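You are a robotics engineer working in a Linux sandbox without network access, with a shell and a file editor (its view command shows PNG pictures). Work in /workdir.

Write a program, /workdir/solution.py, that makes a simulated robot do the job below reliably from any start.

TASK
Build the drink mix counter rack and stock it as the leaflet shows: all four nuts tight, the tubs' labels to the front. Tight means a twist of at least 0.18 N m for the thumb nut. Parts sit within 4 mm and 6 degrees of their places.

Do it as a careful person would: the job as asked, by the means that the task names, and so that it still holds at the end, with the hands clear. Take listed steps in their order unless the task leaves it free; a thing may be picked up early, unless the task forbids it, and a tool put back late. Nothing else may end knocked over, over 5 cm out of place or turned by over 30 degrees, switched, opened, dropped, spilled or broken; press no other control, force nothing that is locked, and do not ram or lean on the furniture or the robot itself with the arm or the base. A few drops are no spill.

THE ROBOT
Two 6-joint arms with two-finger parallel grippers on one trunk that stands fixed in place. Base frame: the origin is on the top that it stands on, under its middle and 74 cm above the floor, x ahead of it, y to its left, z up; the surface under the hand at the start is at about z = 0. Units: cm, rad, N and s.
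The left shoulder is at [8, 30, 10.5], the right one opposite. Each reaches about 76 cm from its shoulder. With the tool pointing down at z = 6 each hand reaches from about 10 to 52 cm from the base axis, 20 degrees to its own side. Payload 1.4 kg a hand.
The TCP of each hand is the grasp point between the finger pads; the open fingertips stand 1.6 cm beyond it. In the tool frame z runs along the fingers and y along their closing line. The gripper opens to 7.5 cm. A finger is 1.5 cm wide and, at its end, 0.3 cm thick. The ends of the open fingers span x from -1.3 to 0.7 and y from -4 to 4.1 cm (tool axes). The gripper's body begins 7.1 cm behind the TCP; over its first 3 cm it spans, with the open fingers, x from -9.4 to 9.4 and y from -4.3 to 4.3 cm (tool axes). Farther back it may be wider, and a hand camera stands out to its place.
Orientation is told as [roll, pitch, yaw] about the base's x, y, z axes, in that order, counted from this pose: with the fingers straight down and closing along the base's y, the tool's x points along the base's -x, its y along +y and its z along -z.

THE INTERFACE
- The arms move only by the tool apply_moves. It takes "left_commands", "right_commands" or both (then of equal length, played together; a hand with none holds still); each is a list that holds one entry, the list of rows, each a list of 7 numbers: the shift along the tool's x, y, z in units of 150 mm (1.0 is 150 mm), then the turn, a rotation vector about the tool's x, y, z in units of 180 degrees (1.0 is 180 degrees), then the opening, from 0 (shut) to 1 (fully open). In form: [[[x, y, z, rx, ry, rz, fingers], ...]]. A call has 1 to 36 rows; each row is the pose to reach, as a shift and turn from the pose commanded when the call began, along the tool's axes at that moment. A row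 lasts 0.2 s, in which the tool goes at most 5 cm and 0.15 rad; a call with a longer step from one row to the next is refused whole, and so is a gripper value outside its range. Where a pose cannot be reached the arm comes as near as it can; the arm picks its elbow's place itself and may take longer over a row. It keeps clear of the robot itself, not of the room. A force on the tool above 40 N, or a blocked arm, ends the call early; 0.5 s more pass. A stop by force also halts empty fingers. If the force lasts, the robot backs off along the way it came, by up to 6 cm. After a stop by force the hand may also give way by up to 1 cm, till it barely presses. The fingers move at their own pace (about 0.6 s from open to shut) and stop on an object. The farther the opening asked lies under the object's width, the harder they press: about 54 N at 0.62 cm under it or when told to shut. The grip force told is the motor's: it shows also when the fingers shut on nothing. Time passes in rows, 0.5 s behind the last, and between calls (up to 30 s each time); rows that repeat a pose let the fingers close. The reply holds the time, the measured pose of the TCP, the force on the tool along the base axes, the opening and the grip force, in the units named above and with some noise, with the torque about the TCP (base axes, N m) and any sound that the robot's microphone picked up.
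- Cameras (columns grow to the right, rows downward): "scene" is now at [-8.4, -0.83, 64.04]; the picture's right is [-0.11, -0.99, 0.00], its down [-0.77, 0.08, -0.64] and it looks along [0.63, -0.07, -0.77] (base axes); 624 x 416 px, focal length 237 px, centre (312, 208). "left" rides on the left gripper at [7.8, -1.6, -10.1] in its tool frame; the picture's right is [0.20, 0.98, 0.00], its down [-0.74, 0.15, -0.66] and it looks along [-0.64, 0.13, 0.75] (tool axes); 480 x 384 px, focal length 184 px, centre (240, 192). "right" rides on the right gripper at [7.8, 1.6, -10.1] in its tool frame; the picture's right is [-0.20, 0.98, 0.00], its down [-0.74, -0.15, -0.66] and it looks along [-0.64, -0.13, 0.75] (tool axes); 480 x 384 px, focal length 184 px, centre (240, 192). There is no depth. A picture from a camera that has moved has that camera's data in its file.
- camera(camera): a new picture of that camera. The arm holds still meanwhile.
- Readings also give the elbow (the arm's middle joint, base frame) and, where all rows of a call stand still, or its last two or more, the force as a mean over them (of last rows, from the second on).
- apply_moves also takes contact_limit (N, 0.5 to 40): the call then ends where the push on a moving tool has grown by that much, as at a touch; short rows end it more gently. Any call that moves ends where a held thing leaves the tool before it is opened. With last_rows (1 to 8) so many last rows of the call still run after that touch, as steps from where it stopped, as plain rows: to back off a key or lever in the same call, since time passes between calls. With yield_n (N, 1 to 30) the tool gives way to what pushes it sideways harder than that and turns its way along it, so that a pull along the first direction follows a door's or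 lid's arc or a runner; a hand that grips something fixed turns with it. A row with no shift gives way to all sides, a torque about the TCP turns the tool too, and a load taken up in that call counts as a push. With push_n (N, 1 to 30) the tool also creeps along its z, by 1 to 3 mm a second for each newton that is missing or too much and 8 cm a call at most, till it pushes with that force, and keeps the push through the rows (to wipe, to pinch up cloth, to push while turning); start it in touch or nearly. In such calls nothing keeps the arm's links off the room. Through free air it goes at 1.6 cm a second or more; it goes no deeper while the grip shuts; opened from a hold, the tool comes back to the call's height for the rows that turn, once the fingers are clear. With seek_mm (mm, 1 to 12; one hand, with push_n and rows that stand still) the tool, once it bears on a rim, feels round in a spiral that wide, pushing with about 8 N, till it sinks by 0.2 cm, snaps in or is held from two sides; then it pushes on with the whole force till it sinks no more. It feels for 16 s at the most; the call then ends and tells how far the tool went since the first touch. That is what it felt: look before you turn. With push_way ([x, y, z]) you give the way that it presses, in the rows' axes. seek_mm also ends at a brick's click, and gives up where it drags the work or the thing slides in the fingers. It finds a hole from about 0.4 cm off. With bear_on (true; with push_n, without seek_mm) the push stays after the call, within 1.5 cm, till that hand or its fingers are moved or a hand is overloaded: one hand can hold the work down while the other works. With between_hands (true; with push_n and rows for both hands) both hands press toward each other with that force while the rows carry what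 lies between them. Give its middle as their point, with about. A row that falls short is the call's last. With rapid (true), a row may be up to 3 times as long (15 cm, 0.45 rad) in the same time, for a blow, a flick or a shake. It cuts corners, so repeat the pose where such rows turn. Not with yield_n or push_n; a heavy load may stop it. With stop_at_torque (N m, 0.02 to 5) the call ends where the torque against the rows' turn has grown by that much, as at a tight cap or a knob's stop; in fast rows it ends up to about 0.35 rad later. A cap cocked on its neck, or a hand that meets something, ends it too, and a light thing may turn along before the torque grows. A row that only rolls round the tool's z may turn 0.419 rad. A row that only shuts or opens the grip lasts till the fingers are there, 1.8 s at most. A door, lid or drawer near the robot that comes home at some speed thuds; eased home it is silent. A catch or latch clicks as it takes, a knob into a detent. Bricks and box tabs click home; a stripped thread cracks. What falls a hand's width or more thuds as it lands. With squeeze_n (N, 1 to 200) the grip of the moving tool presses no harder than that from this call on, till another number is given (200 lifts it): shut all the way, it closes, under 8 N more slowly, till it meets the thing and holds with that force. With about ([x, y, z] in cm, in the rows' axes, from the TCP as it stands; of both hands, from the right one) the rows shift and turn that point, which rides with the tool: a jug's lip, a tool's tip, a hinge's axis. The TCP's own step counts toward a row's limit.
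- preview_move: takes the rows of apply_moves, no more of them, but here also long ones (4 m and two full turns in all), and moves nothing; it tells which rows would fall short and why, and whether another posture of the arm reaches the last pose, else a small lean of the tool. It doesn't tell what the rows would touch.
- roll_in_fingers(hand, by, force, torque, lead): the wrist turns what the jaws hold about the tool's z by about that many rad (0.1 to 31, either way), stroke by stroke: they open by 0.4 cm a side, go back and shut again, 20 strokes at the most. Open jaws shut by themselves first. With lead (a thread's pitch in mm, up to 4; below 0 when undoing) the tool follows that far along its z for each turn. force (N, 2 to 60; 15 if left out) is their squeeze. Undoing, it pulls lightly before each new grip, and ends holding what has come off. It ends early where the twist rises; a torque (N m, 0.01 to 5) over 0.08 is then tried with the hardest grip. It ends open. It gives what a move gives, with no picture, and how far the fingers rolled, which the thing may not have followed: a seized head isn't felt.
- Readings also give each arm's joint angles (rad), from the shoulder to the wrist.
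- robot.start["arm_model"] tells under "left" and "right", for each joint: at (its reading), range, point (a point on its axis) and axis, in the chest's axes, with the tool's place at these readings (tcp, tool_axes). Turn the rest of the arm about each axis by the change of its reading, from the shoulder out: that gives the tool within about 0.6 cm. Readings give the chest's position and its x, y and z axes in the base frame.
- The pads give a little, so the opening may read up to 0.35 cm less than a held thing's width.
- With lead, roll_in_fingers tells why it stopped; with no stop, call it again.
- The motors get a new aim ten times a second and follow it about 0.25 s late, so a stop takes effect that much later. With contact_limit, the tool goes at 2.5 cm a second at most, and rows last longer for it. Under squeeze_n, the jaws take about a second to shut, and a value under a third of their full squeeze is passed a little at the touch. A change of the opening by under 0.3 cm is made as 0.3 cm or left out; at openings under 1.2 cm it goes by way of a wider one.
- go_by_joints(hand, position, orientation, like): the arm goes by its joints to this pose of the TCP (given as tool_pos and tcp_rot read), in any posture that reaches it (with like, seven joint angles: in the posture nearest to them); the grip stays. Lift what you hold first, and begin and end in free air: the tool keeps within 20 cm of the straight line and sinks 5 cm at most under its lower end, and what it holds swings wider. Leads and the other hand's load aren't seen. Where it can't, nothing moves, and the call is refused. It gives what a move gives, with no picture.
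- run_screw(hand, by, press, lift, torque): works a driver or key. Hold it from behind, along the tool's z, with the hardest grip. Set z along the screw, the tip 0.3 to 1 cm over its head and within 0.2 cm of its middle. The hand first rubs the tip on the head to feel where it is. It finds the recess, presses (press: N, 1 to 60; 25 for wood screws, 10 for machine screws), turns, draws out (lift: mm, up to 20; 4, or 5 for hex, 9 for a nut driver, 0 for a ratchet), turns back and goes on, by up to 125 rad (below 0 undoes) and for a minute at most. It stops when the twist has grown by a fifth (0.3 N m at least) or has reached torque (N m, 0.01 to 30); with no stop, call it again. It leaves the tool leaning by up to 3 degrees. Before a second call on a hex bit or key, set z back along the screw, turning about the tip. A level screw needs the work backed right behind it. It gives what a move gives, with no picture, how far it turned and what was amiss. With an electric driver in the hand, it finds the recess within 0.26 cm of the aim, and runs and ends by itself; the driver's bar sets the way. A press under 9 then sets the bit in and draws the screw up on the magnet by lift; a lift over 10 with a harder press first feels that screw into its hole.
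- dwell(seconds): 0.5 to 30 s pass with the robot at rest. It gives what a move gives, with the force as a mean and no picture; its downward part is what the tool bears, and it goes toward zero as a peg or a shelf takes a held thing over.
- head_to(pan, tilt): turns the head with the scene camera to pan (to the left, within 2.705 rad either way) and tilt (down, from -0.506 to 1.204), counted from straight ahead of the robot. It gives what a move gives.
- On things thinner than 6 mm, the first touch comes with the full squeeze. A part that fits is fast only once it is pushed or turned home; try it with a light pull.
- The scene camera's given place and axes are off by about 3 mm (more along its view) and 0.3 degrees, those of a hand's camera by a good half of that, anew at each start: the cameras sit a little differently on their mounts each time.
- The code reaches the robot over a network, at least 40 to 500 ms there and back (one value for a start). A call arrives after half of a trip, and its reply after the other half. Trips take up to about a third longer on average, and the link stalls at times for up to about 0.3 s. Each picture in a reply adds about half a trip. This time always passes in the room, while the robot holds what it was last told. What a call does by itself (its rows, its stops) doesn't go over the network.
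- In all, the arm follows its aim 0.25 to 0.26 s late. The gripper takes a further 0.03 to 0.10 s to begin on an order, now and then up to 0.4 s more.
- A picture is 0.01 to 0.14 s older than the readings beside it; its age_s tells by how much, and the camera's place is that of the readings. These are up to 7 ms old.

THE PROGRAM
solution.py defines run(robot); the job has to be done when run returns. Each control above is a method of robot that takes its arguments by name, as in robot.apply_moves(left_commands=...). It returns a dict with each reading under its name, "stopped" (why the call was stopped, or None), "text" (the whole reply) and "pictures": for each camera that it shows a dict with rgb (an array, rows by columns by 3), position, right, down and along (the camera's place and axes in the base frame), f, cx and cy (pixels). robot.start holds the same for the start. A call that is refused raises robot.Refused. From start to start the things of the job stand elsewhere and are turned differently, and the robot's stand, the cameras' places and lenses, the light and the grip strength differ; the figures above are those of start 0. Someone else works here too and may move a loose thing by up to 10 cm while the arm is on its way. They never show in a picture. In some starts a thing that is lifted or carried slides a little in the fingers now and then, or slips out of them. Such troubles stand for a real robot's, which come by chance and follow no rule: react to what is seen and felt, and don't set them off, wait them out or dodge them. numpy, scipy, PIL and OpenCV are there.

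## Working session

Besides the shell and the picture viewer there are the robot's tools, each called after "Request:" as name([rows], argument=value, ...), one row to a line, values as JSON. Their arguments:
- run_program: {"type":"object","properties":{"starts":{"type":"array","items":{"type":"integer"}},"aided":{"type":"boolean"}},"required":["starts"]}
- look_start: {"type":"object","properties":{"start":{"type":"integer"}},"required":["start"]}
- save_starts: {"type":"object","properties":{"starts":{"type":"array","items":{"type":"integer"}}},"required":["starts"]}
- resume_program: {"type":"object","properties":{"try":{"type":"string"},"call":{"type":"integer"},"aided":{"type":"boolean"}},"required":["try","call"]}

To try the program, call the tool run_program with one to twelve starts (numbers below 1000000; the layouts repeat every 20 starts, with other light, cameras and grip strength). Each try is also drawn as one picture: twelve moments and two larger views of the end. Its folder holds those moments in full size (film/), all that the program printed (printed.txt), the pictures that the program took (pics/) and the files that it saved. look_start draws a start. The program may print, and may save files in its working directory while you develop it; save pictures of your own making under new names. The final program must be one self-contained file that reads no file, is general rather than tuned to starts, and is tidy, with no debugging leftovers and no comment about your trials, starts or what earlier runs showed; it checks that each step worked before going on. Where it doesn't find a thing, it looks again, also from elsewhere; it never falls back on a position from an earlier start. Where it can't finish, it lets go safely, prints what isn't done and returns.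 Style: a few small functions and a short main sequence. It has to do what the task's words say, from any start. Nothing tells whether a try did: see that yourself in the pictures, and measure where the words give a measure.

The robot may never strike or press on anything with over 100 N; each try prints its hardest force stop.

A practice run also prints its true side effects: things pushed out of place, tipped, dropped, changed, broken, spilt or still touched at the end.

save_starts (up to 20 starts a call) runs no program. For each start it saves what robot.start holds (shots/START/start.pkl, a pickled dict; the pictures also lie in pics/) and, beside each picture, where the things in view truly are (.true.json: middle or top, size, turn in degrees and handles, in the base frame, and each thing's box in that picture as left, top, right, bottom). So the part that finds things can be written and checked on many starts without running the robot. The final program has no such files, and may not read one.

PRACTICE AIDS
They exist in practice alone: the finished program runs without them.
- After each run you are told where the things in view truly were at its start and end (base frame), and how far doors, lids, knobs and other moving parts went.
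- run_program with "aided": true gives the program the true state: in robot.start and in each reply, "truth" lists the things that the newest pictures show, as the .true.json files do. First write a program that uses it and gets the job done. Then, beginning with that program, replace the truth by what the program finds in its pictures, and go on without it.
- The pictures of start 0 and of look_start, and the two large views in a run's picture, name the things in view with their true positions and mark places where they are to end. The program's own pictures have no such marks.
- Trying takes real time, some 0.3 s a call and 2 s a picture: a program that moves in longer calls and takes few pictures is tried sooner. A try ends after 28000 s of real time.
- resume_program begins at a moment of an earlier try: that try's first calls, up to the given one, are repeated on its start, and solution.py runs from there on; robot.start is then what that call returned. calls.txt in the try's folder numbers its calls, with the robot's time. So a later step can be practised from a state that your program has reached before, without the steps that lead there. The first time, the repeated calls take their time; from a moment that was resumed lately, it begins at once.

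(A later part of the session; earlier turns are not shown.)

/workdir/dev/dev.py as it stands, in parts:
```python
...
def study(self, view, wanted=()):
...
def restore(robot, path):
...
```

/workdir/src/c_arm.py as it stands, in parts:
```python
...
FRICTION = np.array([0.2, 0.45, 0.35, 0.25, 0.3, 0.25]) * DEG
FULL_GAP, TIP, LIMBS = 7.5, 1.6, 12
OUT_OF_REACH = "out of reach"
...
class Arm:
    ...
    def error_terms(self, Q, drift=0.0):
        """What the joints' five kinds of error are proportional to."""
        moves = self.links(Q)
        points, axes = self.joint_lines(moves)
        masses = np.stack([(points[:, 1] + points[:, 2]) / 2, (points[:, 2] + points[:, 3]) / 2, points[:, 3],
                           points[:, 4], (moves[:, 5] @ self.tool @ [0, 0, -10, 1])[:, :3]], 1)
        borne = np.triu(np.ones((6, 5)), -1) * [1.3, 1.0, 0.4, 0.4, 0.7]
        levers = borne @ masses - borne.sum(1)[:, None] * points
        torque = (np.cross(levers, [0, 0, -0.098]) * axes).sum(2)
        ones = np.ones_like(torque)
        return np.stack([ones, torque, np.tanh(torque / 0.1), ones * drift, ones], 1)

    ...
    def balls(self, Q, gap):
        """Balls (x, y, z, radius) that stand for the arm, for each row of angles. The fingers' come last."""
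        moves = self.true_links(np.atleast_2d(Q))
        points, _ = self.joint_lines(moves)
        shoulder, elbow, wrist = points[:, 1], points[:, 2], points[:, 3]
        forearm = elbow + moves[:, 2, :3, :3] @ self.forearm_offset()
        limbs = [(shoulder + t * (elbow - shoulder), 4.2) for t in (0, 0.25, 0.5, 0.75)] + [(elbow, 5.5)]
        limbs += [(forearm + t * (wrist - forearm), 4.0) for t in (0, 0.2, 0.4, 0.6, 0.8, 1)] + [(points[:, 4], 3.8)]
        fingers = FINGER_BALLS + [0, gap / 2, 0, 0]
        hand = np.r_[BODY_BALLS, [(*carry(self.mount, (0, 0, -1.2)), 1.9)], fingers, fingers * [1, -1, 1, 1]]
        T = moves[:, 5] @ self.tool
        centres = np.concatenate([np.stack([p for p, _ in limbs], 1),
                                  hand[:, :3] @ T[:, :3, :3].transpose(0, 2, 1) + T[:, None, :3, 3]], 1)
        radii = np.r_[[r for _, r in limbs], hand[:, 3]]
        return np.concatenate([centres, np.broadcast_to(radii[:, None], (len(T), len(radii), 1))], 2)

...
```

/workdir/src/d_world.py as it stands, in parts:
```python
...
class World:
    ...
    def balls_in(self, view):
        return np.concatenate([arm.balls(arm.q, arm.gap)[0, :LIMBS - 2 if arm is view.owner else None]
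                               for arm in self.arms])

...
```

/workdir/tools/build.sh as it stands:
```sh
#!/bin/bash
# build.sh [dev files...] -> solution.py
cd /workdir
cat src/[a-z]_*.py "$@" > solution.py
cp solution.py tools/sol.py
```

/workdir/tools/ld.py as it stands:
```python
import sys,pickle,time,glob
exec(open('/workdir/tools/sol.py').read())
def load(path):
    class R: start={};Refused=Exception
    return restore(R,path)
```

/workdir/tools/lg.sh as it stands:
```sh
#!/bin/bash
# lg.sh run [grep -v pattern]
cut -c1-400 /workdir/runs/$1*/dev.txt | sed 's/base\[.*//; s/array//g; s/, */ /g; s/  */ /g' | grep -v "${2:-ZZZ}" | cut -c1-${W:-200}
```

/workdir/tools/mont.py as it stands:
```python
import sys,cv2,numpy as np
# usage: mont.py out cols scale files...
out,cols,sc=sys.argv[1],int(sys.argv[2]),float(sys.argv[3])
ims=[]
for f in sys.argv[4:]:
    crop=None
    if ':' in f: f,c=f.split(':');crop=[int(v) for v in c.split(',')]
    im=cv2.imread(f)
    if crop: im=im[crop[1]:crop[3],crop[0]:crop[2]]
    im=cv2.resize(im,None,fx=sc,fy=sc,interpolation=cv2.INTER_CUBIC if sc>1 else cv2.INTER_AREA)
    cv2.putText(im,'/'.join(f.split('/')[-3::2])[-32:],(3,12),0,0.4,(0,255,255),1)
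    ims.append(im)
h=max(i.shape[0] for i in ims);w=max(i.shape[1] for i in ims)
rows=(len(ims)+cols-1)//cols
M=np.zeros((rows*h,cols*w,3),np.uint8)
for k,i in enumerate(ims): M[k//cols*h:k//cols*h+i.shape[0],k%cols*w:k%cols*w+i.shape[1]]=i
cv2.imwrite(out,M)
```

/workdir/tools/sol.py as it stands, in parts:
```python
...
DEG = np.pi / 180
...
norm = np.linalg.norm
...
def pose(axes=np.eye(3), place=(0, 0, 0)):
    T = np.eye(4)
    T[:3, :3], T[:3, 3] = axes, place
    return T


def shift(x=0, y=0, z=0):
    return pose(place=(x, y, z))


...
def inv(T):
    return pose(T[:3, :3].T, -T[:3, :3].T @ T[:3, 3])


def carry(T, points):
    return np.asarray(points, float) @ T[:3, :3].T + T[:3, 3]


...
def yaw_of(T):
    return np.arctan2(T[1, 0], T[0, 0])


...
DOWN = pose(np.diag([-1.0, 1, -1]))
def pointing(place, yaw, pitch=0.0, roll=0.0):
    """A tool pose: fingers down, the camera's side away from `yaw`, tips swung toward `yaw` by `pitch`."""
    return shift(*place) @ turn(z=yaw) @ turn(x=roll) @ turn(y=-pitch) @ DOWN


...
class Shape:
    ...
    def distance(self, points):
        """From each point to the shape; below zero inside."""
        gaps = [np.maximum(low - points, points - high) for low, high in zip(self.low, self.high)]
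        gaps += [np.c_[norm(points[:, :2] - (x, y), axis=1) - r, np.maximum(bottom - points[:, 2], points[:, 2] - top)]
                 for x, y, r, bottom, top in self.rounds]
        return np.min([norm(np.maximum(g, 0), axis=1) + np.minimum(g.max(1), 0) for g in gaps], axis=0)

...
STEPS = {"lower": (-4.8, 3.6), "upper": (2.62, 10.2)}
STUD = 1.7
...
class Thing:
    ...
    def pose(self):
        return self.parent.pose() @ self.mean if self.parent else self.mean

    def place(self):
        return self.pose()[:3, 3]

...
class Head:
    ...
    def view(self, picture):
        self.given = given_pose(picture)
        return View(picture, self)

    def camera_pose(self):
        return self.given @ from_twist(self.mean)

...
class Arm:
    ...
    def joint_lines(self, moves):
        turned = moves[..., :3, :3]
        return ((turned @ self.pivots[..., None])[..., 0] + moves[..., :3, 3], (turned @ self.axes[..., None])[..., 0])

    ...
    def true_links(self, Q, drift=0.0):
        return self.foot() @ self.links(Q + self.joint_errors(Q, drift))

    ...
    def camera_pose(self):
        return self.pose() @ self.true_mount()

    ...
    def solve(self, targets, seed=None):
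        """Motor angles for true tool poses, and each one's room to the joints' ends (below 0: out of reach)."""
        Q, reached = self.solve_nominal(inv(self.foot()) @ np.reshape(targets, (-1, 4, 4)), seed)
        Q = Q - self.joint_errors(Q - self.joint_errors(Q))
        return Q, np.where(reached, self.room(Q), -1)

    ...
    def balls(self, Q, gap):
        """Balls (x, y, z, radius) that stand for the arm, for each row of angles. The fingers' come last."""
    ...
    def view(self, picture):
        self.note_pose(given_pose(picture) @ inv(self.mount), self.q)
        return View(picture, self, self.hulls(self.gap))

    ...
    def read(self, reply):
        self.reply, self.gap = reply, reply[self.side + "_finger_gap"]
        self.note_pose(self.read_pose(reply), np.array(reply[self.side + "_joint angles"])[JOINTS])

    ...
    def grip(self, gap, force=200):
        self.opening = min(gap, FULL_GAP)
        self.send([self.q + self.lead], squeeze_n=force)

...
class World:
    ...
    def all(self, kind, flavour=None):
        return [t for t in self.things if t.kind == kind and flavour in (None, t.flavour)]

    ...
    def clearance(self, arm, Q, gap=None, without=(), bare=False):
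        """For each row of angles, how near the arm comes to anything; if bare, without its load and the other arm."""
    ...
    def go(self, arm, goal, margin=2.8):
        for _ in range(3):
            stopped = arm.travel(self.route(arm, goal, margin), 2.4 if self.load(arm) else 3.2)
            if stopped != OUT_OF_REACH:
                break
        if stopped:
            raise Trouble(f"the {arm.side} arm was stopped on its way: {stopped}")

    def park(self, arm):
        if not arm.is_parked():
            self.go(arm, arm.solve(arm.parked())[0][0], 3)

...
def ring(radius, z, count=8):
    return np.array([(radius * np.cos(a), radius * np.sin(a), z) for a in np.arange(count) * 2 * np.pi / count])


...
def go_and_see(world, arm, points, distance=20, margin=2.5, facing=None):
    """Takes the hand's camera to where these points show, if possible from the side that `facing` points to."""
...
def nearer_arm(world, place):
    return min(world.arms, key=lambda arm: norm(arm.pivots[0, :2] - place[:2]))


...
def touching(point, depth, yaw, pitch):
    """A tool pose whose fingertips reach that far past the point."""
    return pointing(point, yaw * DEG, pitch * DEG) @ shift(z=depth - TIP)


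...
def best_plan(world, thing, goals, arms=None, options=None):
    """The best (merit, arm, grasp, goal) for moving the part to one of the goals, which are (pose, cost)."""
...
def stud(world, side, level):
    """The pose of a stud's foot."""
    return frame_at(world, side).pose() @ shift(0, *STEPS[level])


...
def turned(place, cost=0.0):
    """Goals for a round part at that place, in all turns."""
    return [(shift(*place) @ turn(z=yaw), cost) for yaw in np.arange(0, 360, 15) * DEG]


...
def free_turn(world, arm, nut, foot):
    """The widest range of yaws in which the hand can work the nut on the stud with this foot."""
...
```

Request:
resume_program(try="021_start100", call=210, aided=true)

```text
start 100: the program ran to its end; ended at 640 s after 95 calls; force stops 0; side effects: cr frame0 is still touched; cr shelf1 is still touched; picture: runs/033_start100/film.png
truly, at the start (base frame, cm): counter rack base middle [30.5, -19.2, 1.3], turned -87.0 degrees; side frame middle [42.7, 11.4, 10.7], turned -98.0 degrees; side frame middle [42.0, 6.2, 10.7], turned -98.0 degrees; header sign middle [43.4, 16.5, 4.6], turned -8.0 degrees; small shelf middle [33.6, -38.0, 0.9], turned 0.0 degrees; orange drink mix tub middle [45.5, -4.6, 3.1], turned -54.0 degrees; orange drink mix tub middle [49.0, -29.0, 3.1], turned -50.0 degrees; orange drink mix tub middle [50.5, -36.5, 3.1], turned -105.0 degrees; small shelf middle [31.1, -46.7, 0.9], turned 4.0 degrees; lemon drink mix tub middle [48.9, -13.2, 3.1], turned -133.0 degrees; lemon drink mix tub middle [49.7, -20.4, 3.1], turned -77.0 degrees; lemon drink mix tub middle [49.5, -49.1, 3.1], turned 76.0 degrees; thumb nut middle [17.5, 16.0, 0.8], turned -64.0 degrees; thumb nut middle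 [26.5, 8.9, 0.8], turned -77.0 degrees; thumb nut middle [18.0, 2.3, 0.8], turned -60.0 degrees; thumb nut middle [28.7, -2.2, 0.8], turned -77.0 degrees
truly, at the end (base frame, cm): counter rack base middle [19.8, -1.9, 1.3], turned -92.0 degrees; side frame middle [20.6, 8.6, 10.9], turned -91.0 degrees; side frame middle [19.8, -12.8, 10.7], turned -92.0 degrees; header sign middle [43.4, 16.5, 4.6], turned -8.0 degrees; small shelf middle [15.3, -1.8, 5.7], turned 89.0 degrees; orange drink mix tub middle [45.5, -4.6, 3.1], turned -54.0 degrees; orange drink mix tub middle [49.0, -29.0, 3.1], turned -50.0 degrees; orange drink mix tub middle [50.9, -36.3, 3.1], turned -109.0 degrees; small shelf middle [22.9, -2.3, 12.2], turned 88.0 degrees; lemon drink mix tub middle [48.9, -13.2, 3.1], turned -133.0 degrees; lemon drink mix tub middle [49.7, -20.4, 3.1], turned -77.0 degrees; lemon drink mix tub middle [49.5, -49.1, 3.1], turned 76.0 degrees; thumb nut middle [17.5, 16.0, 0.8], turned -64.0 degrees; thumb nut middle [24.3, 25.8, 0.8], turned -78.0 degrees; thumb nut middle [7.8, -47.9, 0.8], turned -78.0 degrees; frame holder middle [42.7, 11.4, 1.3], turned -98.0 degrees
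checkpoint shelves 298 615.2
Traceback (most recent call last):
  File "solution.py", line 1419, in take
    close_in(world, world.work_with(arm), thing, grasp)
    ~~~~~~~~^^^^^^^^^^^^^^^^^^^^^^^^^^^^^^^^^^^^^^^^^^^
  File "solution.py", line 1965, in g
    r = f(*a, **k)
  File "solution.py", line 1407, in close_in
    raise Trouble(f"a {thing} has been moved")
<run_path>.Trouble: a nut has been moved
checkpoint fail 305 639.0
```

```bash
cd /workdir; W=190 tools/lg.sh 033 "hover" | tail -75
```

```text
[210 419s] fit_shelf lower
[210 419s] plan 3.3914811676945176 right 1.0 0.0
[212 434s] close_in right shelf@[ 33.7 -37.86 -0.01]
[216 446s] o66 right d0.07 0.21 fit 376/376 shelf:150:0.89 shelf[ 0.11 0.14 -0.01] y-0 t0.1/0 
[218 448s] o67 right d0.01 0.09 fit 327/327 shelf:147:0.88 shelf[ 0.12 0.14 -0.01] y-0 t0.1/0 
[223 455s] carry_over right shelf@[ 33.72 -37.82 -0.01] 0
[225 457s] o68 right d0.02 0.07 fit 266/266 shelf:90:0.81 shelf[ 0.08 0.1 -0.01] y-0 t0.9/1 
[228 494s] o69 right d0.05 0.26 fit 538/538 shelf:90:0.83 shelf[-0.01 -0.05 0.11] y-0 t2.5/2 
[230 507s] enter right shelf@[15.3 -1.81 9.01]
[232 508s] o70 left d0.07 0.31 fit 804/866 shelf:129:0.78 shelf[-0.13 0.02 0.03] y0 t3.8/3 
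[233 508s] o71 right d0.03 0.11 fit 510/510 shelf:92:0.79 shelf[-0.07 0.01 0.06] y0 t3.6/3 
[237 513s] o72 left d0.01 0.06 fit 855/855 shelf:125:0.68 shelf[ 0.01 -0.03 -0.07] y-0 t3.1/3 
[238 513s] o73 right d0.02 0.05 fit 495/495 shelf:92:0.70 shelf[-0.01 0.02 0.01] y-0 t3.0/3 
[238 513s] down [-0.01 0.06 -0.84] [ 0.01 -0.06 -0.89 -0.47 0.27 -0.36]
[238 513s] enter right shelf@[15.3 -1.63 6.02]
[240 515s] o74 left d0.01 0.02 fit 860/860 shelf:126:0.68 shelf[-0.09 -0.03 0.01] y0 t3.9/4 
[241 515s] o75 right d0.02 0.04 fit 496/496 shelf:88:0.73 shelf[-0.04 0. 0.03] y0 t3.7/4 
[246 521s] o76 left d0.02 0.02 fit 855/855 shelf:123:0.67 shelf[ 0.03 0.05 -0. ] y-0 t0.2/1 
[247 521s] o77 right d0.01 0.06 fit 437/437 shelf:90:0.76 shelf[ 0. -0.03 0. ] y-0 t0.1/1 
[247 521s] down [ 0.07 -0.02 -0.88] [-0.05 -0.06 -0.45 -0.04 2.31 -0.06]
[249 524s] o78 left d0.01 0.01 fit 834/834 shelf:121:0.67 shelf[-0.02 -0. 0.02] y-0 t0.6/1 
[250 524s] o79 right d0.01 0.03 fit 416/416 shelf:87:0.77 shelf[-0.04 0.04 0.02] y-0 t0.5/1 
[250 524s] in [ 0.05 -0.02 0.12 -0.15 -0.46 0.06]
[250 524s] let_go right shelf@[15.27 -1.65 4.72] base@[19.74 -1.79 0.03]
[253 528s] o80 left d0.02 0.03 fit 936/936 shelf:133:0.68 shelf[ 0.01 -0.02 0. ] y-0 t0.1/0 
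[253 528s] end [-0.01 -0.06 0. 0.14 -0.04 0.05] True
[253 528s] fit_shelf upper
[253 528s] plan 3.1261495956538443 right 1.0 9.999999999999975
[255 540s] close_in right shelf@[ 31.31 -46.55 -0.06]
[259 551s] o81 right d0.02 0.04 fit 321/370 tub:49:0.53 shelf:148:0.86 shelf[ 0.21 0.12 -0.07] y1 t0.1/0 
[261 553s] o82 right d0.02 0.08 fit 286/286 shelf:143:0.87 shelf[ 0.21 0.12 -0.07] y1 t0.1/0 
[268 562s] carry_over right shelf@[ 31.31 -46.56 -0.07] 0
[270 564s] o83 right d0.04 0.15 fit 236/236 shelf:116:0.86 shelf[ 0.12 0.01 -0.05] y1 t0.6/1 
[273 579s] o84 right d0.04 0.21 fit 557/615 frame:58:0.03 shelf:116:0.72 shelf[0.02 0.02 0.1 ] y-0 t2.8/2 
[275 594s] enter right shelf@[22.82 -1.94 16. ]
[277 595s] o85 left d0.03 0.06 fit 1037/1112 shelf:155:0.72 shelf[-0.06 0.05 0.01] y1 t2.9/3 
[278 595s] o86 right d0.03 0.07 fit 573/573 shelf:116:0.77 shelf[-0.01 0.06 0.02] y1 t2.9/3 
[281 599s] o87 left d0.01 0.01 fit 1056/1056 shelf:157:0.62 shelf[-0.03 0.03 0.04] y-0 t3.2/3 
[282 599s] o88 right d0.02 0.05 fit 561/561 shelf:116:0.72 shelf[0.02 0.05 0.06] y-0 t3.2/3 
[282 599s] down [-0.04 0.08 -0.64] [ 0.05 0.06 -0.65 0.02 0.03 0.08]
[282 599s] enter right shelf@[22.62 -1.8 12.86]
[284 601s] o89 left d0.01 0.01 fit 1061/1061 shelf:158:0.68 shelf[-0.03 0.01 0.09] y-0 t3.6/3 
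[285 601s] o90 right d0.01 0.04 fit 562/562 shelf:116:0.72 shelf[-0.03 0.05 0.09] y-0 t3.6/3 
[291 608s] o91 left d0.01 0.03 fit 918/918 shelf:147:0.79 shelf[0.03 0.03 0.03] y-0 t0.0/0 
[292 608s] o92 right d0.01 0.03 fit 545/545 shelf:111:0.72 shelf[0.02 0.05 0.05] y-0 t0.1/0 
[292 608s] down [-0.08 0.04 -0.97] [ 0.01 0.06 -0.51 0.07 2.45 0.11]
[294 611s] o93 left d0.01 0.02 fit 884/884 shelf:152:0.73 shelf[-0.09 0.03 0.07] y1 t0.3/1 
[295 611s] o94 right d0.01 0.03 fit 482/542 frame:60:0.32 shelf:111:0.72 shelf[-0.04 0.03 0.09] y1 t0.2/1 
[295 611s] in [ 0.02 -0.09 0.07 -0.17 -0.15 -0.07]
[295 611s] let_go right shelf@[22.76 -1.86 11.29] base@[19.74 -1.8 0.04]
[298 615s] o95 left d0.01 0.02 fit 919/919 shelf:165:0.79 shelf[-0.04 0.04 0.01] y1 t0.3/0 
[298 615s] end [ 0.02 -0.08 -0.01 0.26 -0.07 -0.03] True
[298 615s] CHECKPOINT shelves
[298 615s] set_nut -1 lower
[298 615s] plan 3.3034494370183367 left 0.0
[300 630s] close_in left nut@[17.35 16.05 0.04]
[303 637s] o96 left d0.06 0.19 fit 403/403 nut:52:0.94 nut[-0.15 0.05 -0.01] y64 t0.0/0 
[305 639s] o97 left d0.09 0.35 fit 244/336 shelf:73:0.32 nut:52:0.94 nut[-0.15 0.05 -0.01] y64 t0.0/0 
[305 639s] TROUBLE in close_in a nut has been moved
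[305 639s] TROUBLE in set_nut a nut has been moved
[305 639s] CHECKPOINT fail
```

```bash
cd /workdir && tail -6 runs/033*/moves.txt | cut -c1-220; python tools/mont.py view/h.png 2 0.6 runs/033*/o095.jpg runs/033*/o096.jpg runs/033*/o097.jpg; ls runs/033*/film; tail -12 runs/033*/calls.txt | cut -c1-150
```

```text
[297 615s] r n6 at[22.58 -5.53 17.21] tilt10.8 cmd-meas[ 0.09 -0.13  0.06] dq[-0.3  0.7 -0.8  1.  -0.2  0.1] F[-0.6, -1.4, -1.4] T[0.01, -0.01, 0.0] gap6.25 
[299 625s] r n21 at[ 42.66 -41.55  28.85] tilt46.7 cmd-meas[ 0.1  -0.09 -0.5 ] dq[ 0.2  0.1  0.9 -0.6  0.4  0.4] F[-0.6, 1.6, 1.8] T[0.02, 0.06, 0.03] gap6.25 
[300 630s] r n20 at[  0.62 -71.69  28.76] tilt54.4 cmd-meas[ 0.01 -0.14 -0.24] dq[ 0.3  0.   0.6 -0.6  0.5  0.3] F[-0.2, -0.3, 2.5] T[0.05, 0.02, -0.01] gap6.25 
[301 631s] l n1 at[13.94 10.44 18.35] tilt62.1 cmd-meas[-0.06 -0.01  0.19] dq[ 0.2 -0.5  0.  -0.1  0.3  0.5] F[1.0, -0.7, -0.3] T[-0.05, -0.02, 0.04] gap3.78 200 
[302 637s] l n19 at[17.36 16.3   7.78] tilt1.2 cmd-meas[ 0.15 -0.41  0.22] dq[-0.5  0.1 -0.5 -0.3 -1.4 -0.2] F[-1.4, 0.9, -1.4] T[0.01, -0.04, 0.04] gap3.78 
[304 639s] l n4 at[18.81 14.57  5.43] tilt5.2 cmd-meas[-1.53  1.56 -1.18] dq[-0.5  1.4  2.2  2.1 -0.5 -0.5] F[-0.6, -0.4, 4.1] T[-0.42, -0.23, 0.03] gap3.76 
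00_419s.png
01_441s.png
02_441s.png
03_490s.png
04_515s.png
05_515s.png
06_547s.png
07_547s.png
08_579s.png
09_611s.png
10_611s.png
11_640s.png
294 611.0 s camera
295 611.7 s camera
296 613.2 s apply_moves
297 615.2 s apply_moves
298 615.5 s camera
299 624.8 s apply_moves
300 630.0 s apply_moves
301 631.1 s apply_moves
302 636.8 s apply_moves
303 637.1 s camera
304 639.0 s apply_moves
305 639.3 s camera
```

View /workdir/runs/033_start100/film.png

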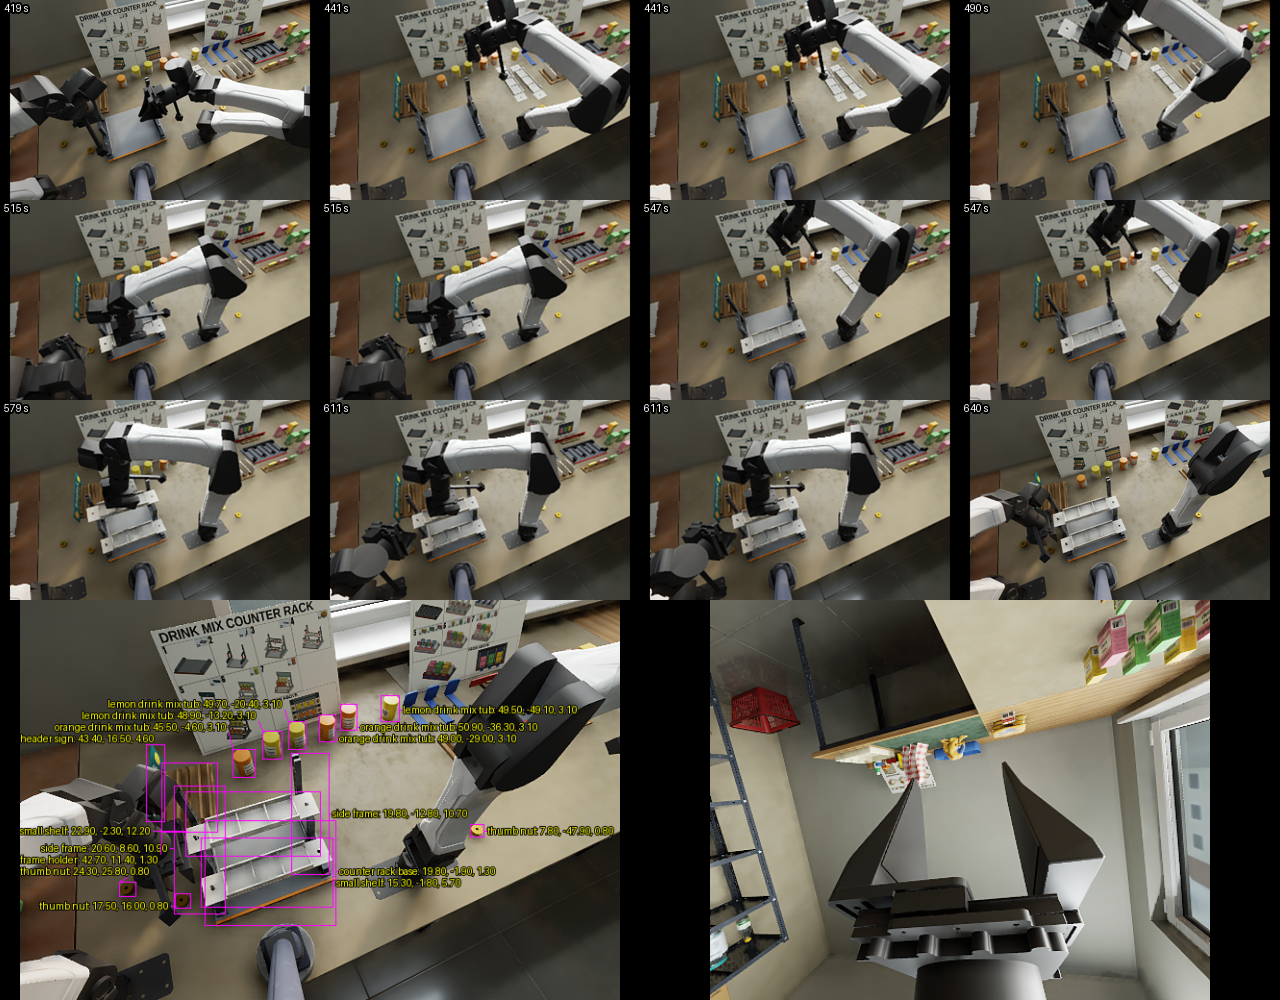

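```bash
cd /workdir && cat > tools/t18.py <<'EOF'
exec(open('/workdir/tools/ld.py').read())
w=load(glob.glob('/workdir/runs/033*/state_fail.pkl')[0])
a=w.left
T=a.pose(); print(T, yaw_of(T@DOWN)/DEG, a.q/DEG)
B=a.balls(a.q,a.gap)[0]
for t in w.things:
    if t.kind in('frame','shelf','sign'):
        d=t.shape.distance(carry(inv(t.pose()),B[:,:3]))-B[:,3]
        k=d.argmin(); print(t,t.place(),d[k].round(2),k,B[k],carry(inv(T),B[k,:3]))
w2=load(glob.glob('/workdir/runs/033*/state_shelves.pkl')[0])
nut=min(w2.all('nut'),key=lambda t:norm(t.place()-[17.5,16,0]))
top=shift(*stud(w2,-1,'lower')[:3,3])@shift(z=STUD)
m,arm,g,goal=best_plan(w2,nut,turned(top[:3,3]-[0,0,.8]))
G=nut.pose()@g; print(m,yaw_of(G@DOWN)/DEG)
for up in (0,1,2,2.5,3,4,5,6):
    Q,r=arm.solve(G@shift(z=-up)); print(up,r,w2.clearance(arm,Q,3.8,[nut],bare=True))
EOF
python tools/t18.py
```

```text
[[-1.    0.    0.07 18.95]
 [ 0.    1.   -0.06 14.51]
 [-0.07 -0.06 -1.    5.49]
 [ 0.    0.    0.    1.  ]] -0.0035699257755357067 [ 44.91 -12.47 130.93  53.55  90.76  41.14]
shelf [15.27 -1.71  4.66] 1.2 60 [18.63 12.32  5.14  0.42] [ 0.35 -2.16  0.46]
shelf [22.8  -1.87 11.22] 0.27 72 [20.92 12.12 10.89  1.2 ] [-2.35 -2.71 -5.09]
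frame [ 19.81 -12.51   1.  ] 21.23 11 [24.9  12.74 22.73  3.8 ] [ -7.19  -2.8  -16.62]
frame [20.3   8.88  1.04] 0.84 11 [24.9  12.74 22.73  3.8 ] [ -7.19  -2.8  -16.62]
sign [43.4  16.82  0.95] 4.26 51 [27.62 17.6  12.54  1.3 ] [-9.16  2.69 -6.58]
3.3034494370183367 -0.001403033952166176
0 [0.66] [0.49]
1 [0.63] [0.87]
2 [0.58] [0.87]
2.5 [0.56] [0.92]
3 [0.54] [1.02]
4 [0.49] [1.36]
5 [0.45] [1.53]
6 [0.41] [1.86]
```

View /workdir/view/h.png

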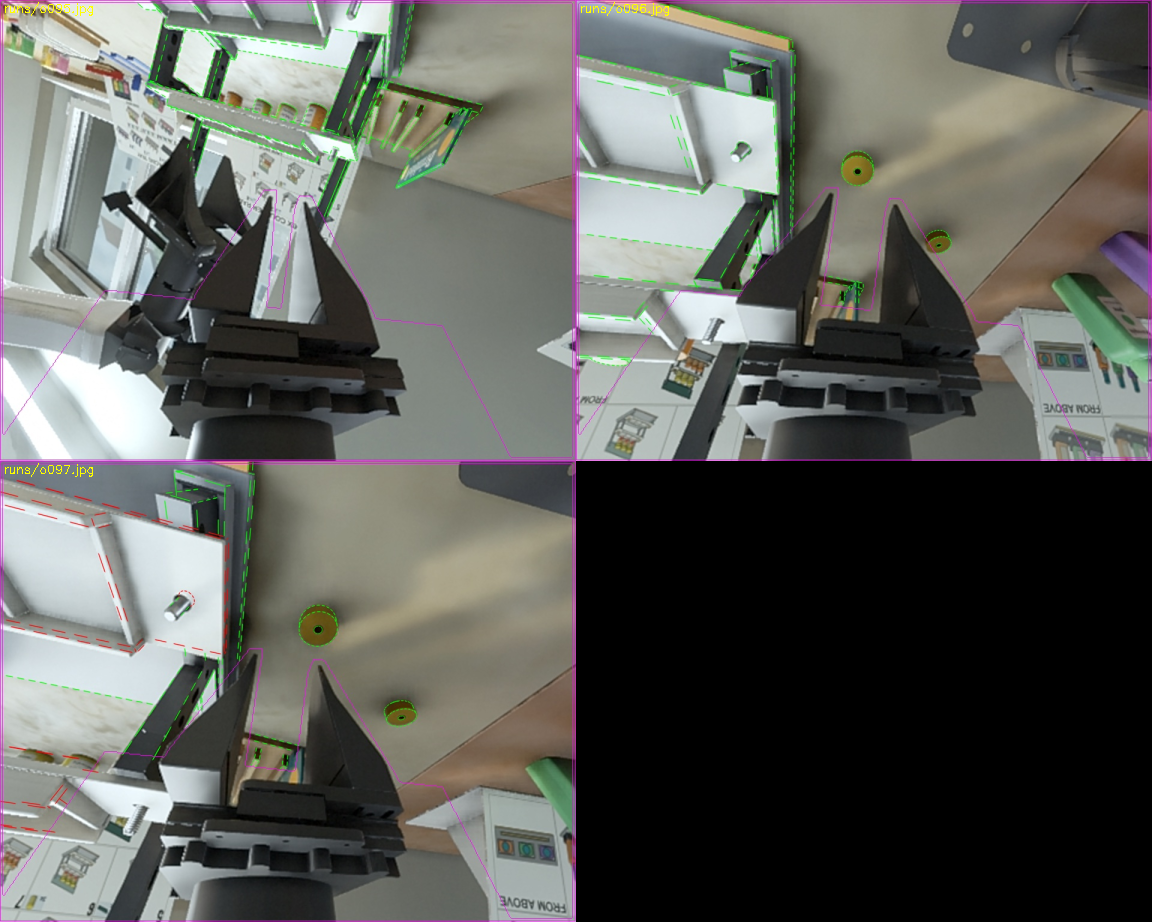

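```bash
cd /workdir && cat > dev/x6.py <<'EOF'
def run(robot):
    w = restore(robot, '/workdir/runs/016_start100/state_base.pkl')
    a, b = w.left, w.right
    w.park(b)
    w.go(a, a.solve(pointing((27, 13, 15), -0.7, 0.1))[0][0])
    a.grip(3.8)
    k = 0
    for facing in ((0.7, -0.7, 0), (-0.7, -0.7, 0), (1, 0.3, 0), (0, -1, 0.3)):
        p = a.pose() @ [-4.4, 0, -14, 1]
        go_and_see(w, b, p[:3] + ring(2, 0), 22, 4, np.array(facing) * 3)
        v = w.view(b); w.study(v)
        pickle.dump(dict(rgb=v.rgb, cam=b.camera_pose(), f=v.focal, c=v.centre, balls=a.balls(a.q, a.gap)[0], T=a.pose(), links=a.true_links(a.q[None])[0], lines=a.joint_lines(a.true_links(a.q[None]))), open(f"w{k}.pkl", "wb")); k += 1
    w.park(b)
    v = w.view(w.head)
    pickle.dump(dict(rgb=v.rgb, cam=w.head.camera_pose(), f=v.focal, c=v.centre, balls=a.balls(a.q, a.gap)[0], T=a.pose()), open(f"w{k}.pkl", "wb"))
EOF
tools/build.sh dev/dev.py dev/x6.py
```

```text
(no output)
```

Request:
resume_program(try="016_start100", call=134, aided=true)

```text
start 100: the program ran to its end; ended at 338 s after 16 calls; force stops 0; side effects: none; picture: runs/034_start100/film.png
truly, at the start (base frame, cm): counter rack base middle [30.5, -19.2, 1.3], turned -87.0 degrees; side frame middle [42.7, 11.4, 10.7], turned -98.0 degrees; side frame middle [42.0, 6.2, 10.7], turned -98.0 degrees; header sign middle [43.4, 16.5, 4.6], turned -8.0 degrees; small shelf middle [33.6, -38.0, 0.9], turned 0.0 degrees; orange drink mix tub middle [45.5, -4.6, 3.1], turned -54.0 degrees; orange drink mix tub middle [49.0, -29.0, 3.1], turned -50.0 degrees; orange drink mix tub middle [50.5, -36.5, 3.1], turned -105.0 degrees; small shelf middle [31.1, -46.7, 0.9], turned 4.0 degrees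; lemon drink mix tub middle [48.9, -13.2, 3.1], turned -133.0 degrees; lemon drink mix tub middle [49.7, -20.4, 3.1], turned -77.0 degrees; lemon drink mix tub middle [49.5, -49.1, 3.1], turned 76.0 degrees; thumb nut middle [17.5, 16.0, 0.8], turned -64.0 degrees; thumb nut middle [26.5, 8.9, 0.8], turned -77.0 degrees; thumb nut middle [18.0, 2.3, 0.8], turned -60.0 degrees; thumb nut middle [28.7, -2.2, 0.8], turned -77.0 degrees
truly, at the end (base frame, cm): counter rack base middle [19.8, -1.9, 1.3], turned -92.0 degrees; side frame middle [42.7, 11.4, 10.7], turned -98.0 degrees; side frame middle [42.0, 6.2, 10.7], turned -98.0 degrees; header sign middle [43.4, 16.5, 4.6], turned -8.0 degrees; small shelf middle [33.6, -38.0, 0.9], turned 0.0 degrees; orange drink mix tub middle [45.5, -4.6, 3.1], turned -54.0 degrees; orange drink mix tub middle [49.0, -29.0, 3.1], turned -50.0 degrees; orange drink mix tub middle [50.5, -36.5, 3.1], turned -105.0 degrees; small shelf middle [31.1, -46.7, 0.9], turned 4.0 degrees; lemon drink mix tub middle [48.9, -13.2, 3.1], turned -133.0 degrees; lemon drink mix tub middle [49.7, -20.4, 3.1], turned -77.0 degrees; lemon drink mix tub middle [49.5, -49.1, 3.1], turned 76.0 degrees; thumb nut middle [17.5, 16.0, 0.8], turned -64.0 degrees; thumb nut middle [24.3, 25.8, 0.8], turned -78.0 degrees; thumb nut middle [7.8, -47.9, 0.8], turned -78.0 degrees; frame holder middle [42.7, 11.4, 1.3], turned -98.0 degrees
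```

```bash
cd /workdir && cat > tools/t19.py <<'EOF'
exec(open('/workdir/tools/ld.py').read())
ims=[]
for f in sorted(glob.glob('/workdir/runs/034*/w?.pkl'))[:4]:
    d=pickle.load(open(f,'rb')); s=2.4
    im=cv2.resize((255*(d['rgb'][:,:,::-1]/255.)**.55).astype(np.uint8),None,fx=s,fy=s,interpolation=cv2.INTER_CUBIC)
    m=np.zeros(im.shape[:2],np.uint8)
    P=lambda p:((lambda c:(c[...,:2]/c[...,2:]*d['f']+d['c']+.5)*s)(carry(inv(d['cam']),p)))
    u=np.random.default_rng(0).normal(size=(300,3));u/=norm(u,axis=1)[:,None]
    for b in d['balls']:
        if carry(inv(d['cam']),b[:3])[2]>b[3]+2: cv2.fillConvexPoly(m,cv2.convexHull(P(b[:3]+u*b[3]).astype(np.int32)),1)
    cv2.polylines(im,cv2.findContours(m,cv2.RETR_LIST,cv2.CHAIN_APPROX_NONE)[0],True,(0,255,0),1)
    c=P(carry(d['T'],(-4.4,0,-13))).astype(int)
    im=cv2.copyMakeBorder(im,300,300,300,300,0)[c[1]+40:c[1]+560,c[0]+20:c[0]+580][::-1,::-1]
    ims.append(im); print(carry(inv(d['T']),d['cam'][:3,3]))
print(carry(inv(d['T']),d['lines'][0][0]),d['lines'][1][0]@d['T'][:3,:3])
cv2.imwrite('view/h.png',np.vstack([np.hstack(ims[:2]),np.hstack(ims[2:])]))
EOF
python tools/t19.py
```

```text
[-18.48 -21.94 -15.62]
[ -0.85 -24.45 -15.57]
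[-22.53 -16.02  -8.13]
[-15.02 -22.53 -12.85]
[[ 27.13   0.43   6.1 ]
 [ 24.8    0.39   2.2 ]
 [ 20.81   0.23 -23.9 ]
 [ -4.41  -0.03 -24.03]
 [ -8.36  -0.03 -16.63]
 [ -4.41   0.01 -13.1 ]] [[ 0.08  0.01  1.  ]
 [-0.01  1.   -0.  ]
 [-0.01  1.   -0.  ]
 [-0.01  1.   -0.  ]
 [-1.   -0.01  0.  ]
 [-0.   -0.   -1.  ]]
```

View /workdir/view/h.png

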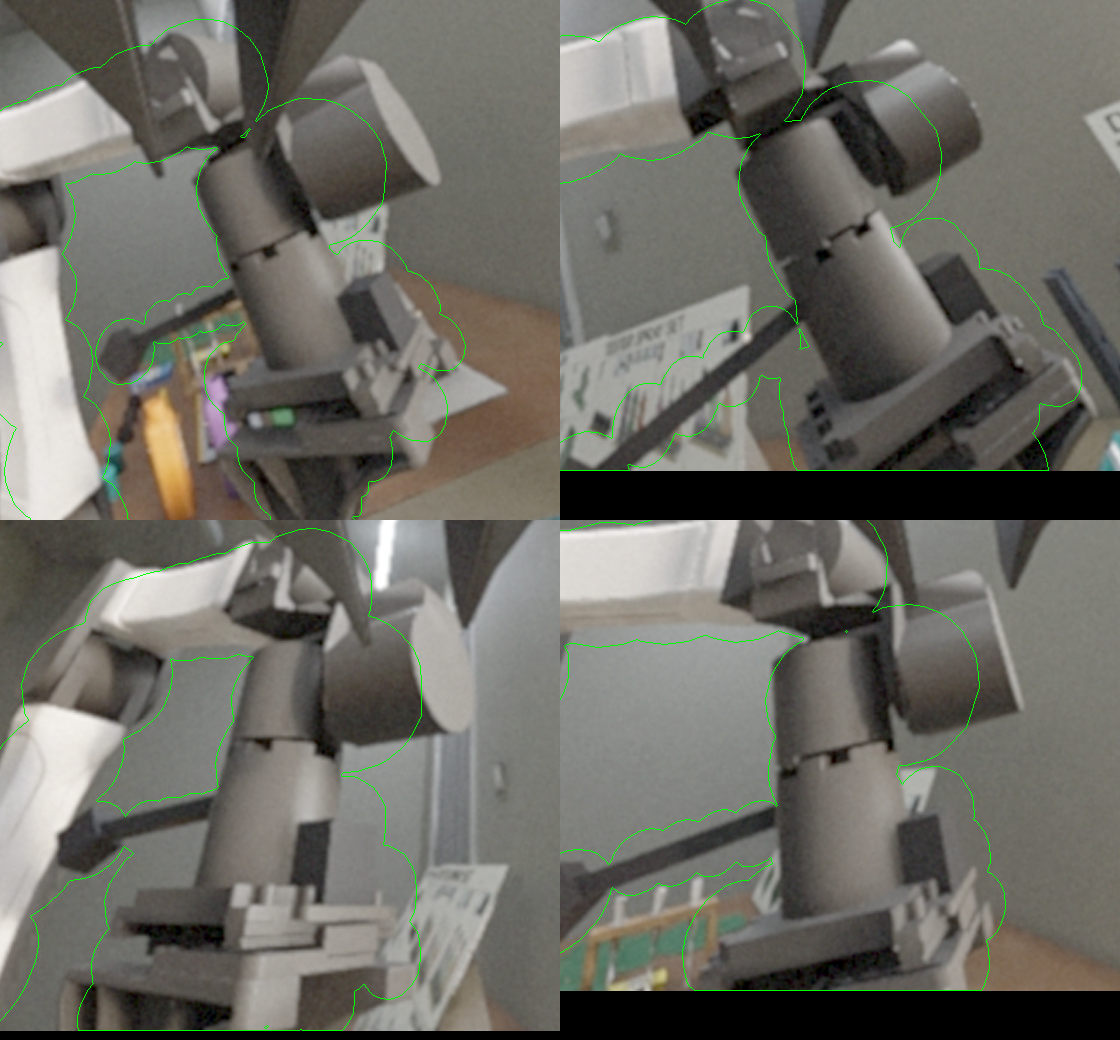

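```bash
cd /workdir && python - <<'EOF'
s=open('src/c_arm.py').read()
s=s.replace("FULL_GAP, TIP, LIMBS = 7.5, 1.6, 12","FULL_GAP, TIP, LIMBS = 7.5, 1.6, 14")
s=s.replace("""        points, _ = self.joint_lines(moves)
        shoulder, elbow, wrist = points[:, 1], points[:, 2], points[:, 3]
""","""        points, axes = self.joint_lines(moves)
        shoulder, elbow, wrist, motor = points[:, 1], points[:, 2], points[:, 3], points[:, 4]
""")
s=s.replace("""for t in (0, 0.2, 0.4, 0.6, 0.8, 1)] + [(points[:, 4], 3.8)]
""","""for t in (0, 0.2, 0.4, 0.6, 0.8, 1)]
        limbs += [(motor + 0.5 * axes[:, 4], 3.3), (motor + 2.8 * axes[:, 4], 3.6), ((motor + wrist) / 2 + 2 * axes[:, 4], 2.6)]
""")
open('src/c_arm.py','w').write(s)
s=open('src/d_world.py').read()
s=s.replace("[0, :LIMBS - 2 if arm is view.owner else None]","[0, :LIMBS - 4 if arm is view.owner else None]")
open('src/d_world.py','w').write(s)
s=open('tools/t19.py').read()
s=s.replace("    for b in d['balls']:","""    if 'lines' in d:
        p,ax=d['lines'][0][0],d['lines'][1][0]
        d['balls']=np.r_[d['balls'][:11],[[*p[4]+.5*ax[4],3.3],[*p[4]+2.8*ax[4],3.6],[*(p[4]+p[3])/2+2*ax[4],2.6]],d['balls'][12:]]
    for b in d['balls']:""").replace("cv2.imwrite('view/h.png',np.vstack([np.hstack(ims[:2]),np.hstack(ims[2:])]))","cv2.imwrite('view/h.png',cv2.resize(np.hstack([i[:330,150:] for i in ims]),None,fx=.7,fy=.7,interpolation=cv2.INTER_AREA))")
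open('tools/t19.py','w').write(s)
EOF
tools/build.sh dev/dev.py dev/x5.py; python tools/t19.py >/dev/null; python - <<'EOF'
exec(open('/workdir/tools/ld.py').read())
w=load(glob.glob('/workdir/runs/033*/state_fail.pkl')[0])
for a in w.arms: print(a.axes[4], a.pivots[4]-a.pivots[5])
w2=load(glob.glob('/workdir/runs/033*/state_shelves.pkl')[0])
a=w2.left
for up in (0,2,4,6): print(up, w2.clearance(a,a.solve(touching((17.35,16.05,1.1+up),.75,0,0))[0],3.8,w2.all('nut'),bare=True))
for side in (-1,1):
  for level in STEPS:
    f=stud(w2,side,level)[:3,3]; print(side,level,np.array(free_turn(w2,nearer_arm(w2,f),None,f))/DEG)
EOF
```

```text
[ 1.   -0.01 -0.01] [ 3.98 -0.01  3.49]
[-1.   -0.01  0.03] [4.04 0.01 3.43]
0 [-1.54]
2 [-1.53]
4 [-0.61]
6 [1.04]
-1 lower [-185.65  -90.65]
-1 upper [-171.32  -86.32]
1 lower [ 87.85 182.85]
1 upper [ 86.63 166.63]
```

View /workdir/view/h.png

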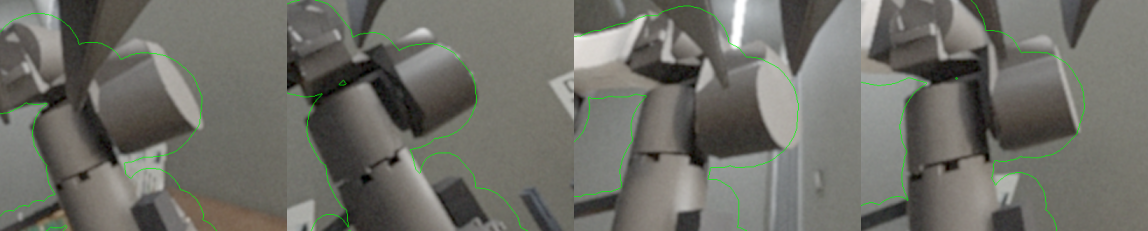

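```bash
cd /workdir && python - <<'EOF'
s=open('src/c_arm.py').read()
s=s.replace("""        limbs += [(motor + 0.5 * axes[:, 4], 3.3), (motor + 2.8 * axes[:, 4], 3.6), ((motor + wrist) / 2 + 2 * axes[:, 4], 2.6)]
""","""        out = axes[:, 4] * self.sign
        limbs += [(motor + 0.5 * out, 3.3), (motor + 2.8 * out, 3.8), ((motor + wrist) / 2 + 1.7 * out, 2.7)]
""")
open('src/c_arm.py','w').write(s)
EOF
tools/build.sh dev/dev.py dev/x5.py
```

```text
(no output)
```

Request:
resume_program(try="021_start100", call=210, aided=true)

```text
start 100: the program ran to its end; ended at 683 s after 109 calls; force stops 0; side effects: cr nut00 is still touched; picture: runs/035_start100/film.png
truly, at the start (base frame, cm): counter rack base middle [30.5, -19.2, 1.3], turned -87.0 degrees; side frame middle [42.7, 11.4, 10.7], turned -98.0 degrees; side frame middle [42.0, 6.2, 10.7], turned -98.0 degrees; header sign middle [43.4, 16.5, 4.6], turned -8.0 degrees; small shelf middle [33.6, -38.0, 0.9], turned 0.0 degrees; orange drink mix tub middle [45.5, -4.6, 3.1], turned -54.0 degrees; orange drink mix tub middle [49.0, -29.0, 3.1], turned -50.0 degrees; orange drink mix tub middle [50.5, -36.5, 3.1], turned -105.0 degrees; small shelf middle [31.1, -46.7, 0.9], turned 4.0 degrees; lemon drink mix tub middle [48.9, -13.2, 3.1], turned -133.0 degrees; lemon drink mix tub middle [49.7, -20.4, 3.1], turned -77.0 degrees; lemon drink mix tub middle [49.5, -49.1, 3.1], turned 76.0 degrees; thumb nut middle [17.5, 16.0, 0.8], turned -64.0 degrees; thumb nut middle [26.5, 8.9, 0.8], turned -77.0 degrees; thumb nut middle [18.0, 2.3, 0.8], turned -60.0 degrees; thumb nut middle [28.7, -2.2, 0.8], turned -77.0 degrees
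truly, at the end (base frame, cm): counter rack base middle [19.8, -1.9, 1.3], turned -92.0 degrees; side frame middle [20.4, 8.9, 10.7], turned -92.0 degrees; side frame middle [19.8, -12.5, 10.7], turned -92.0 degrees; header sign middle [43.4, 16.5, 4.6], turned -8.0 degrees; small shelf middle [15.2, -1.6, 5.5], turned 88.0 degrees; orange drink mix tub middle [45.5, -4.6, 3.1], turned -54.0 degrees; orange drink mix tub middle [49.0, -29.0, 3.1], turned -50.0 degrees; orange drink mix tub middle [50.5, -36.5, 3.1], turned -105.0 degrees; small shelf middle [22.7, -1.8, 12.1], turned 88.0 degrees; lemon drink mix tub middle [48.9, -13.2, 3.1], turned -133.0 degrees; lemon drink mix tub middle [49.7, -20.4, 3.1], turned -77.0 degrees; lemon drink mix tub middle [49.5, -49.1, 3.1], turned 76.0 degrees; thumb nut middle [15.7, 9.0, 9.6], turned -18.0 degrees; thumb nut middle [24.3, 25.8, 0.8], turned -78.0 degrees; thumb nut middle [7.8, -47.9, 0.8], turned -78.0 degrees; frame holder middle [42.7, 11.4, 1.3], turned -98.0 degrees
checkpoint shelves 304 643.7
Traceback (most recent call last):
  File "solution.py", line 1255, in go_and_see
    world.go(arm, Q[merit.argmax()], min(margin, 4))
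    ~~~~~~~~^^^^^^^^^^^^^^^^^^^^^^^^^^^^^^^^^^^^^^^^
  File "solution.py", line 1013, in go
    stopped = arm.travel(self.route(arm, goal, margin), 2.4 if self.load(arm) else 3.2)
                         ~~~~~~~~~~^^^^^^^^^^^^^^^^^^^
  File "solution.py", line 1009, in route
    raise Trouble(f"the {arm.side} arm finds no free way")
<run_path>.Trouble: the right arm finds no free way
checkpoint fail 319 682.4
```

```bash
cd /workdir; W=170 tools/lg.sh 035 "hover" | sed -n '/CHECKPOINT shelves/,$p' | grep -v " o[0-9]* "
```

```text
[304 644s] CHECKPOINT shelves
[304 644s] set_nut -1 lower
[304 644s] plan 3.3286363919404636 left 0.0
[306 658s] close_in left nut@[17.35 16.04 0.04]
[315 675s] carry_over left nut@[17.34 16.03 0.04] 0
[319 682s] TROUBLE in set_nut the right arm finds no free way
[319 682s] CHECKPOINT fail
```

```bash
cd /workdir && ls -l --time-style=full-iso runs/035*/o0{66,70,80,90,99}.jpg runs/035*/{printed.txt,film.png,state_fail.pkl} | awk '{print $7,$9}'; grep -E " o(66|70|80|90|99) " runs/035*/dev.txt | cut -c1-30; for r in runs/0{08,09,10,11,12,13,14,15,16}_*; do echo $r $(ls -l --time-style=+%T $r/printed.txt | awk '{print $6}') $(ls -ltr --time-style=+%T $r/*.jpg $r/*.pkl 2>/dev/null| awk '{print $6}' | sed -n '1p;$p') $(tail -1 $r/calls.txt); done
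```

```text
00:00:00.000000000 runs/035_start100/film.png
16:09:59.112163244 runs/035_start100/o066.jpg
16:11:37.606252463 runs/035_start100/o070.jpg
16:12:00.315108840 runs/035_start100/o080.jpg
16:13:05.365822052 runs/035_start100/o090.jpg
16:13:31.181767914 runs/035_start100/o099.jpg
16:14:40.290912374 runs/035_start100/printed.txt
16:14:40.290912374 runs/035_start100/state_fail.pkl
[216 446s]   o66 right d0.07,0
[231 525s]   o70 left d0.02,0.
[252 544s]   o80 left d0.01,0.
[284 624s]   o90 right d0.02,0
[304 644s]   o99 left d0.02,0.
runs/008_start100 14:07:57 14:07:57 14:07:57 9 15.4 s camera
runs/008_start101 14:07:59 14:07:59 14:07:59 9 15.0 s camera
runs/008_start102 14:08:13 14:08:13 14:08:13 9 13.6 s camera
runs/008_start103 14:08:15 14:08:15 14:08:15 9 17.0 s camera
runs/008_start104 14:08:15 14:08:15 14:08:15 9 14.7 s camera
runs/008_start105 14:07:57 14:07:57 14:07:57 9 13.6 s camera
runs/008_start106 14:07:57 14:07:57 14:07:57 9 14.2 s camera
runs/008_start108 14:07:34 14:07:34 14:07:34 9 13.4 s camera
runs/008_start110 14:07:38 14:07:38 14:07:38 9 14.7 s camera
runs/008_start113 14:08:12 14:08:12 14:08:12 9 13.7 s camera
runs/008_start115 14:07:35 14:07:35 14:07:35 9 14.9 s camera
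runs/008_start119 14:07:36 14:07:36 14:07:36 9 14.7 s camera
runs/009_start100 14:24:09 14:21:23 14:24:09 81 192.9 s apply_moves
runs/010_start100 14:30:42 14:26:34 14:30:42 131 296.5 s camera
runs/011_start100 14:35:09 14:34:49 14:35:09 137 285.3 s camera
runs/012_start100 14:38:02 14:37:51 14:37:51 141 294.0 s apply_moves
runs/013_start100 14:39:12 14:38:50 14:38:50 139 286.2 s apply_moves
runs/014_start100 14:42:57 14:42:57 14:42:57 59 164.5 s camera
runs/015_start100 14:45:32 142 290.1 s apply_moves
runs/016_start100 14:50:58 14:47:56 14:50:58 134 290.4 s camera
runs/016_start105 14:49:56 14:47:56 14:49:56 73 203.4 s camera
```

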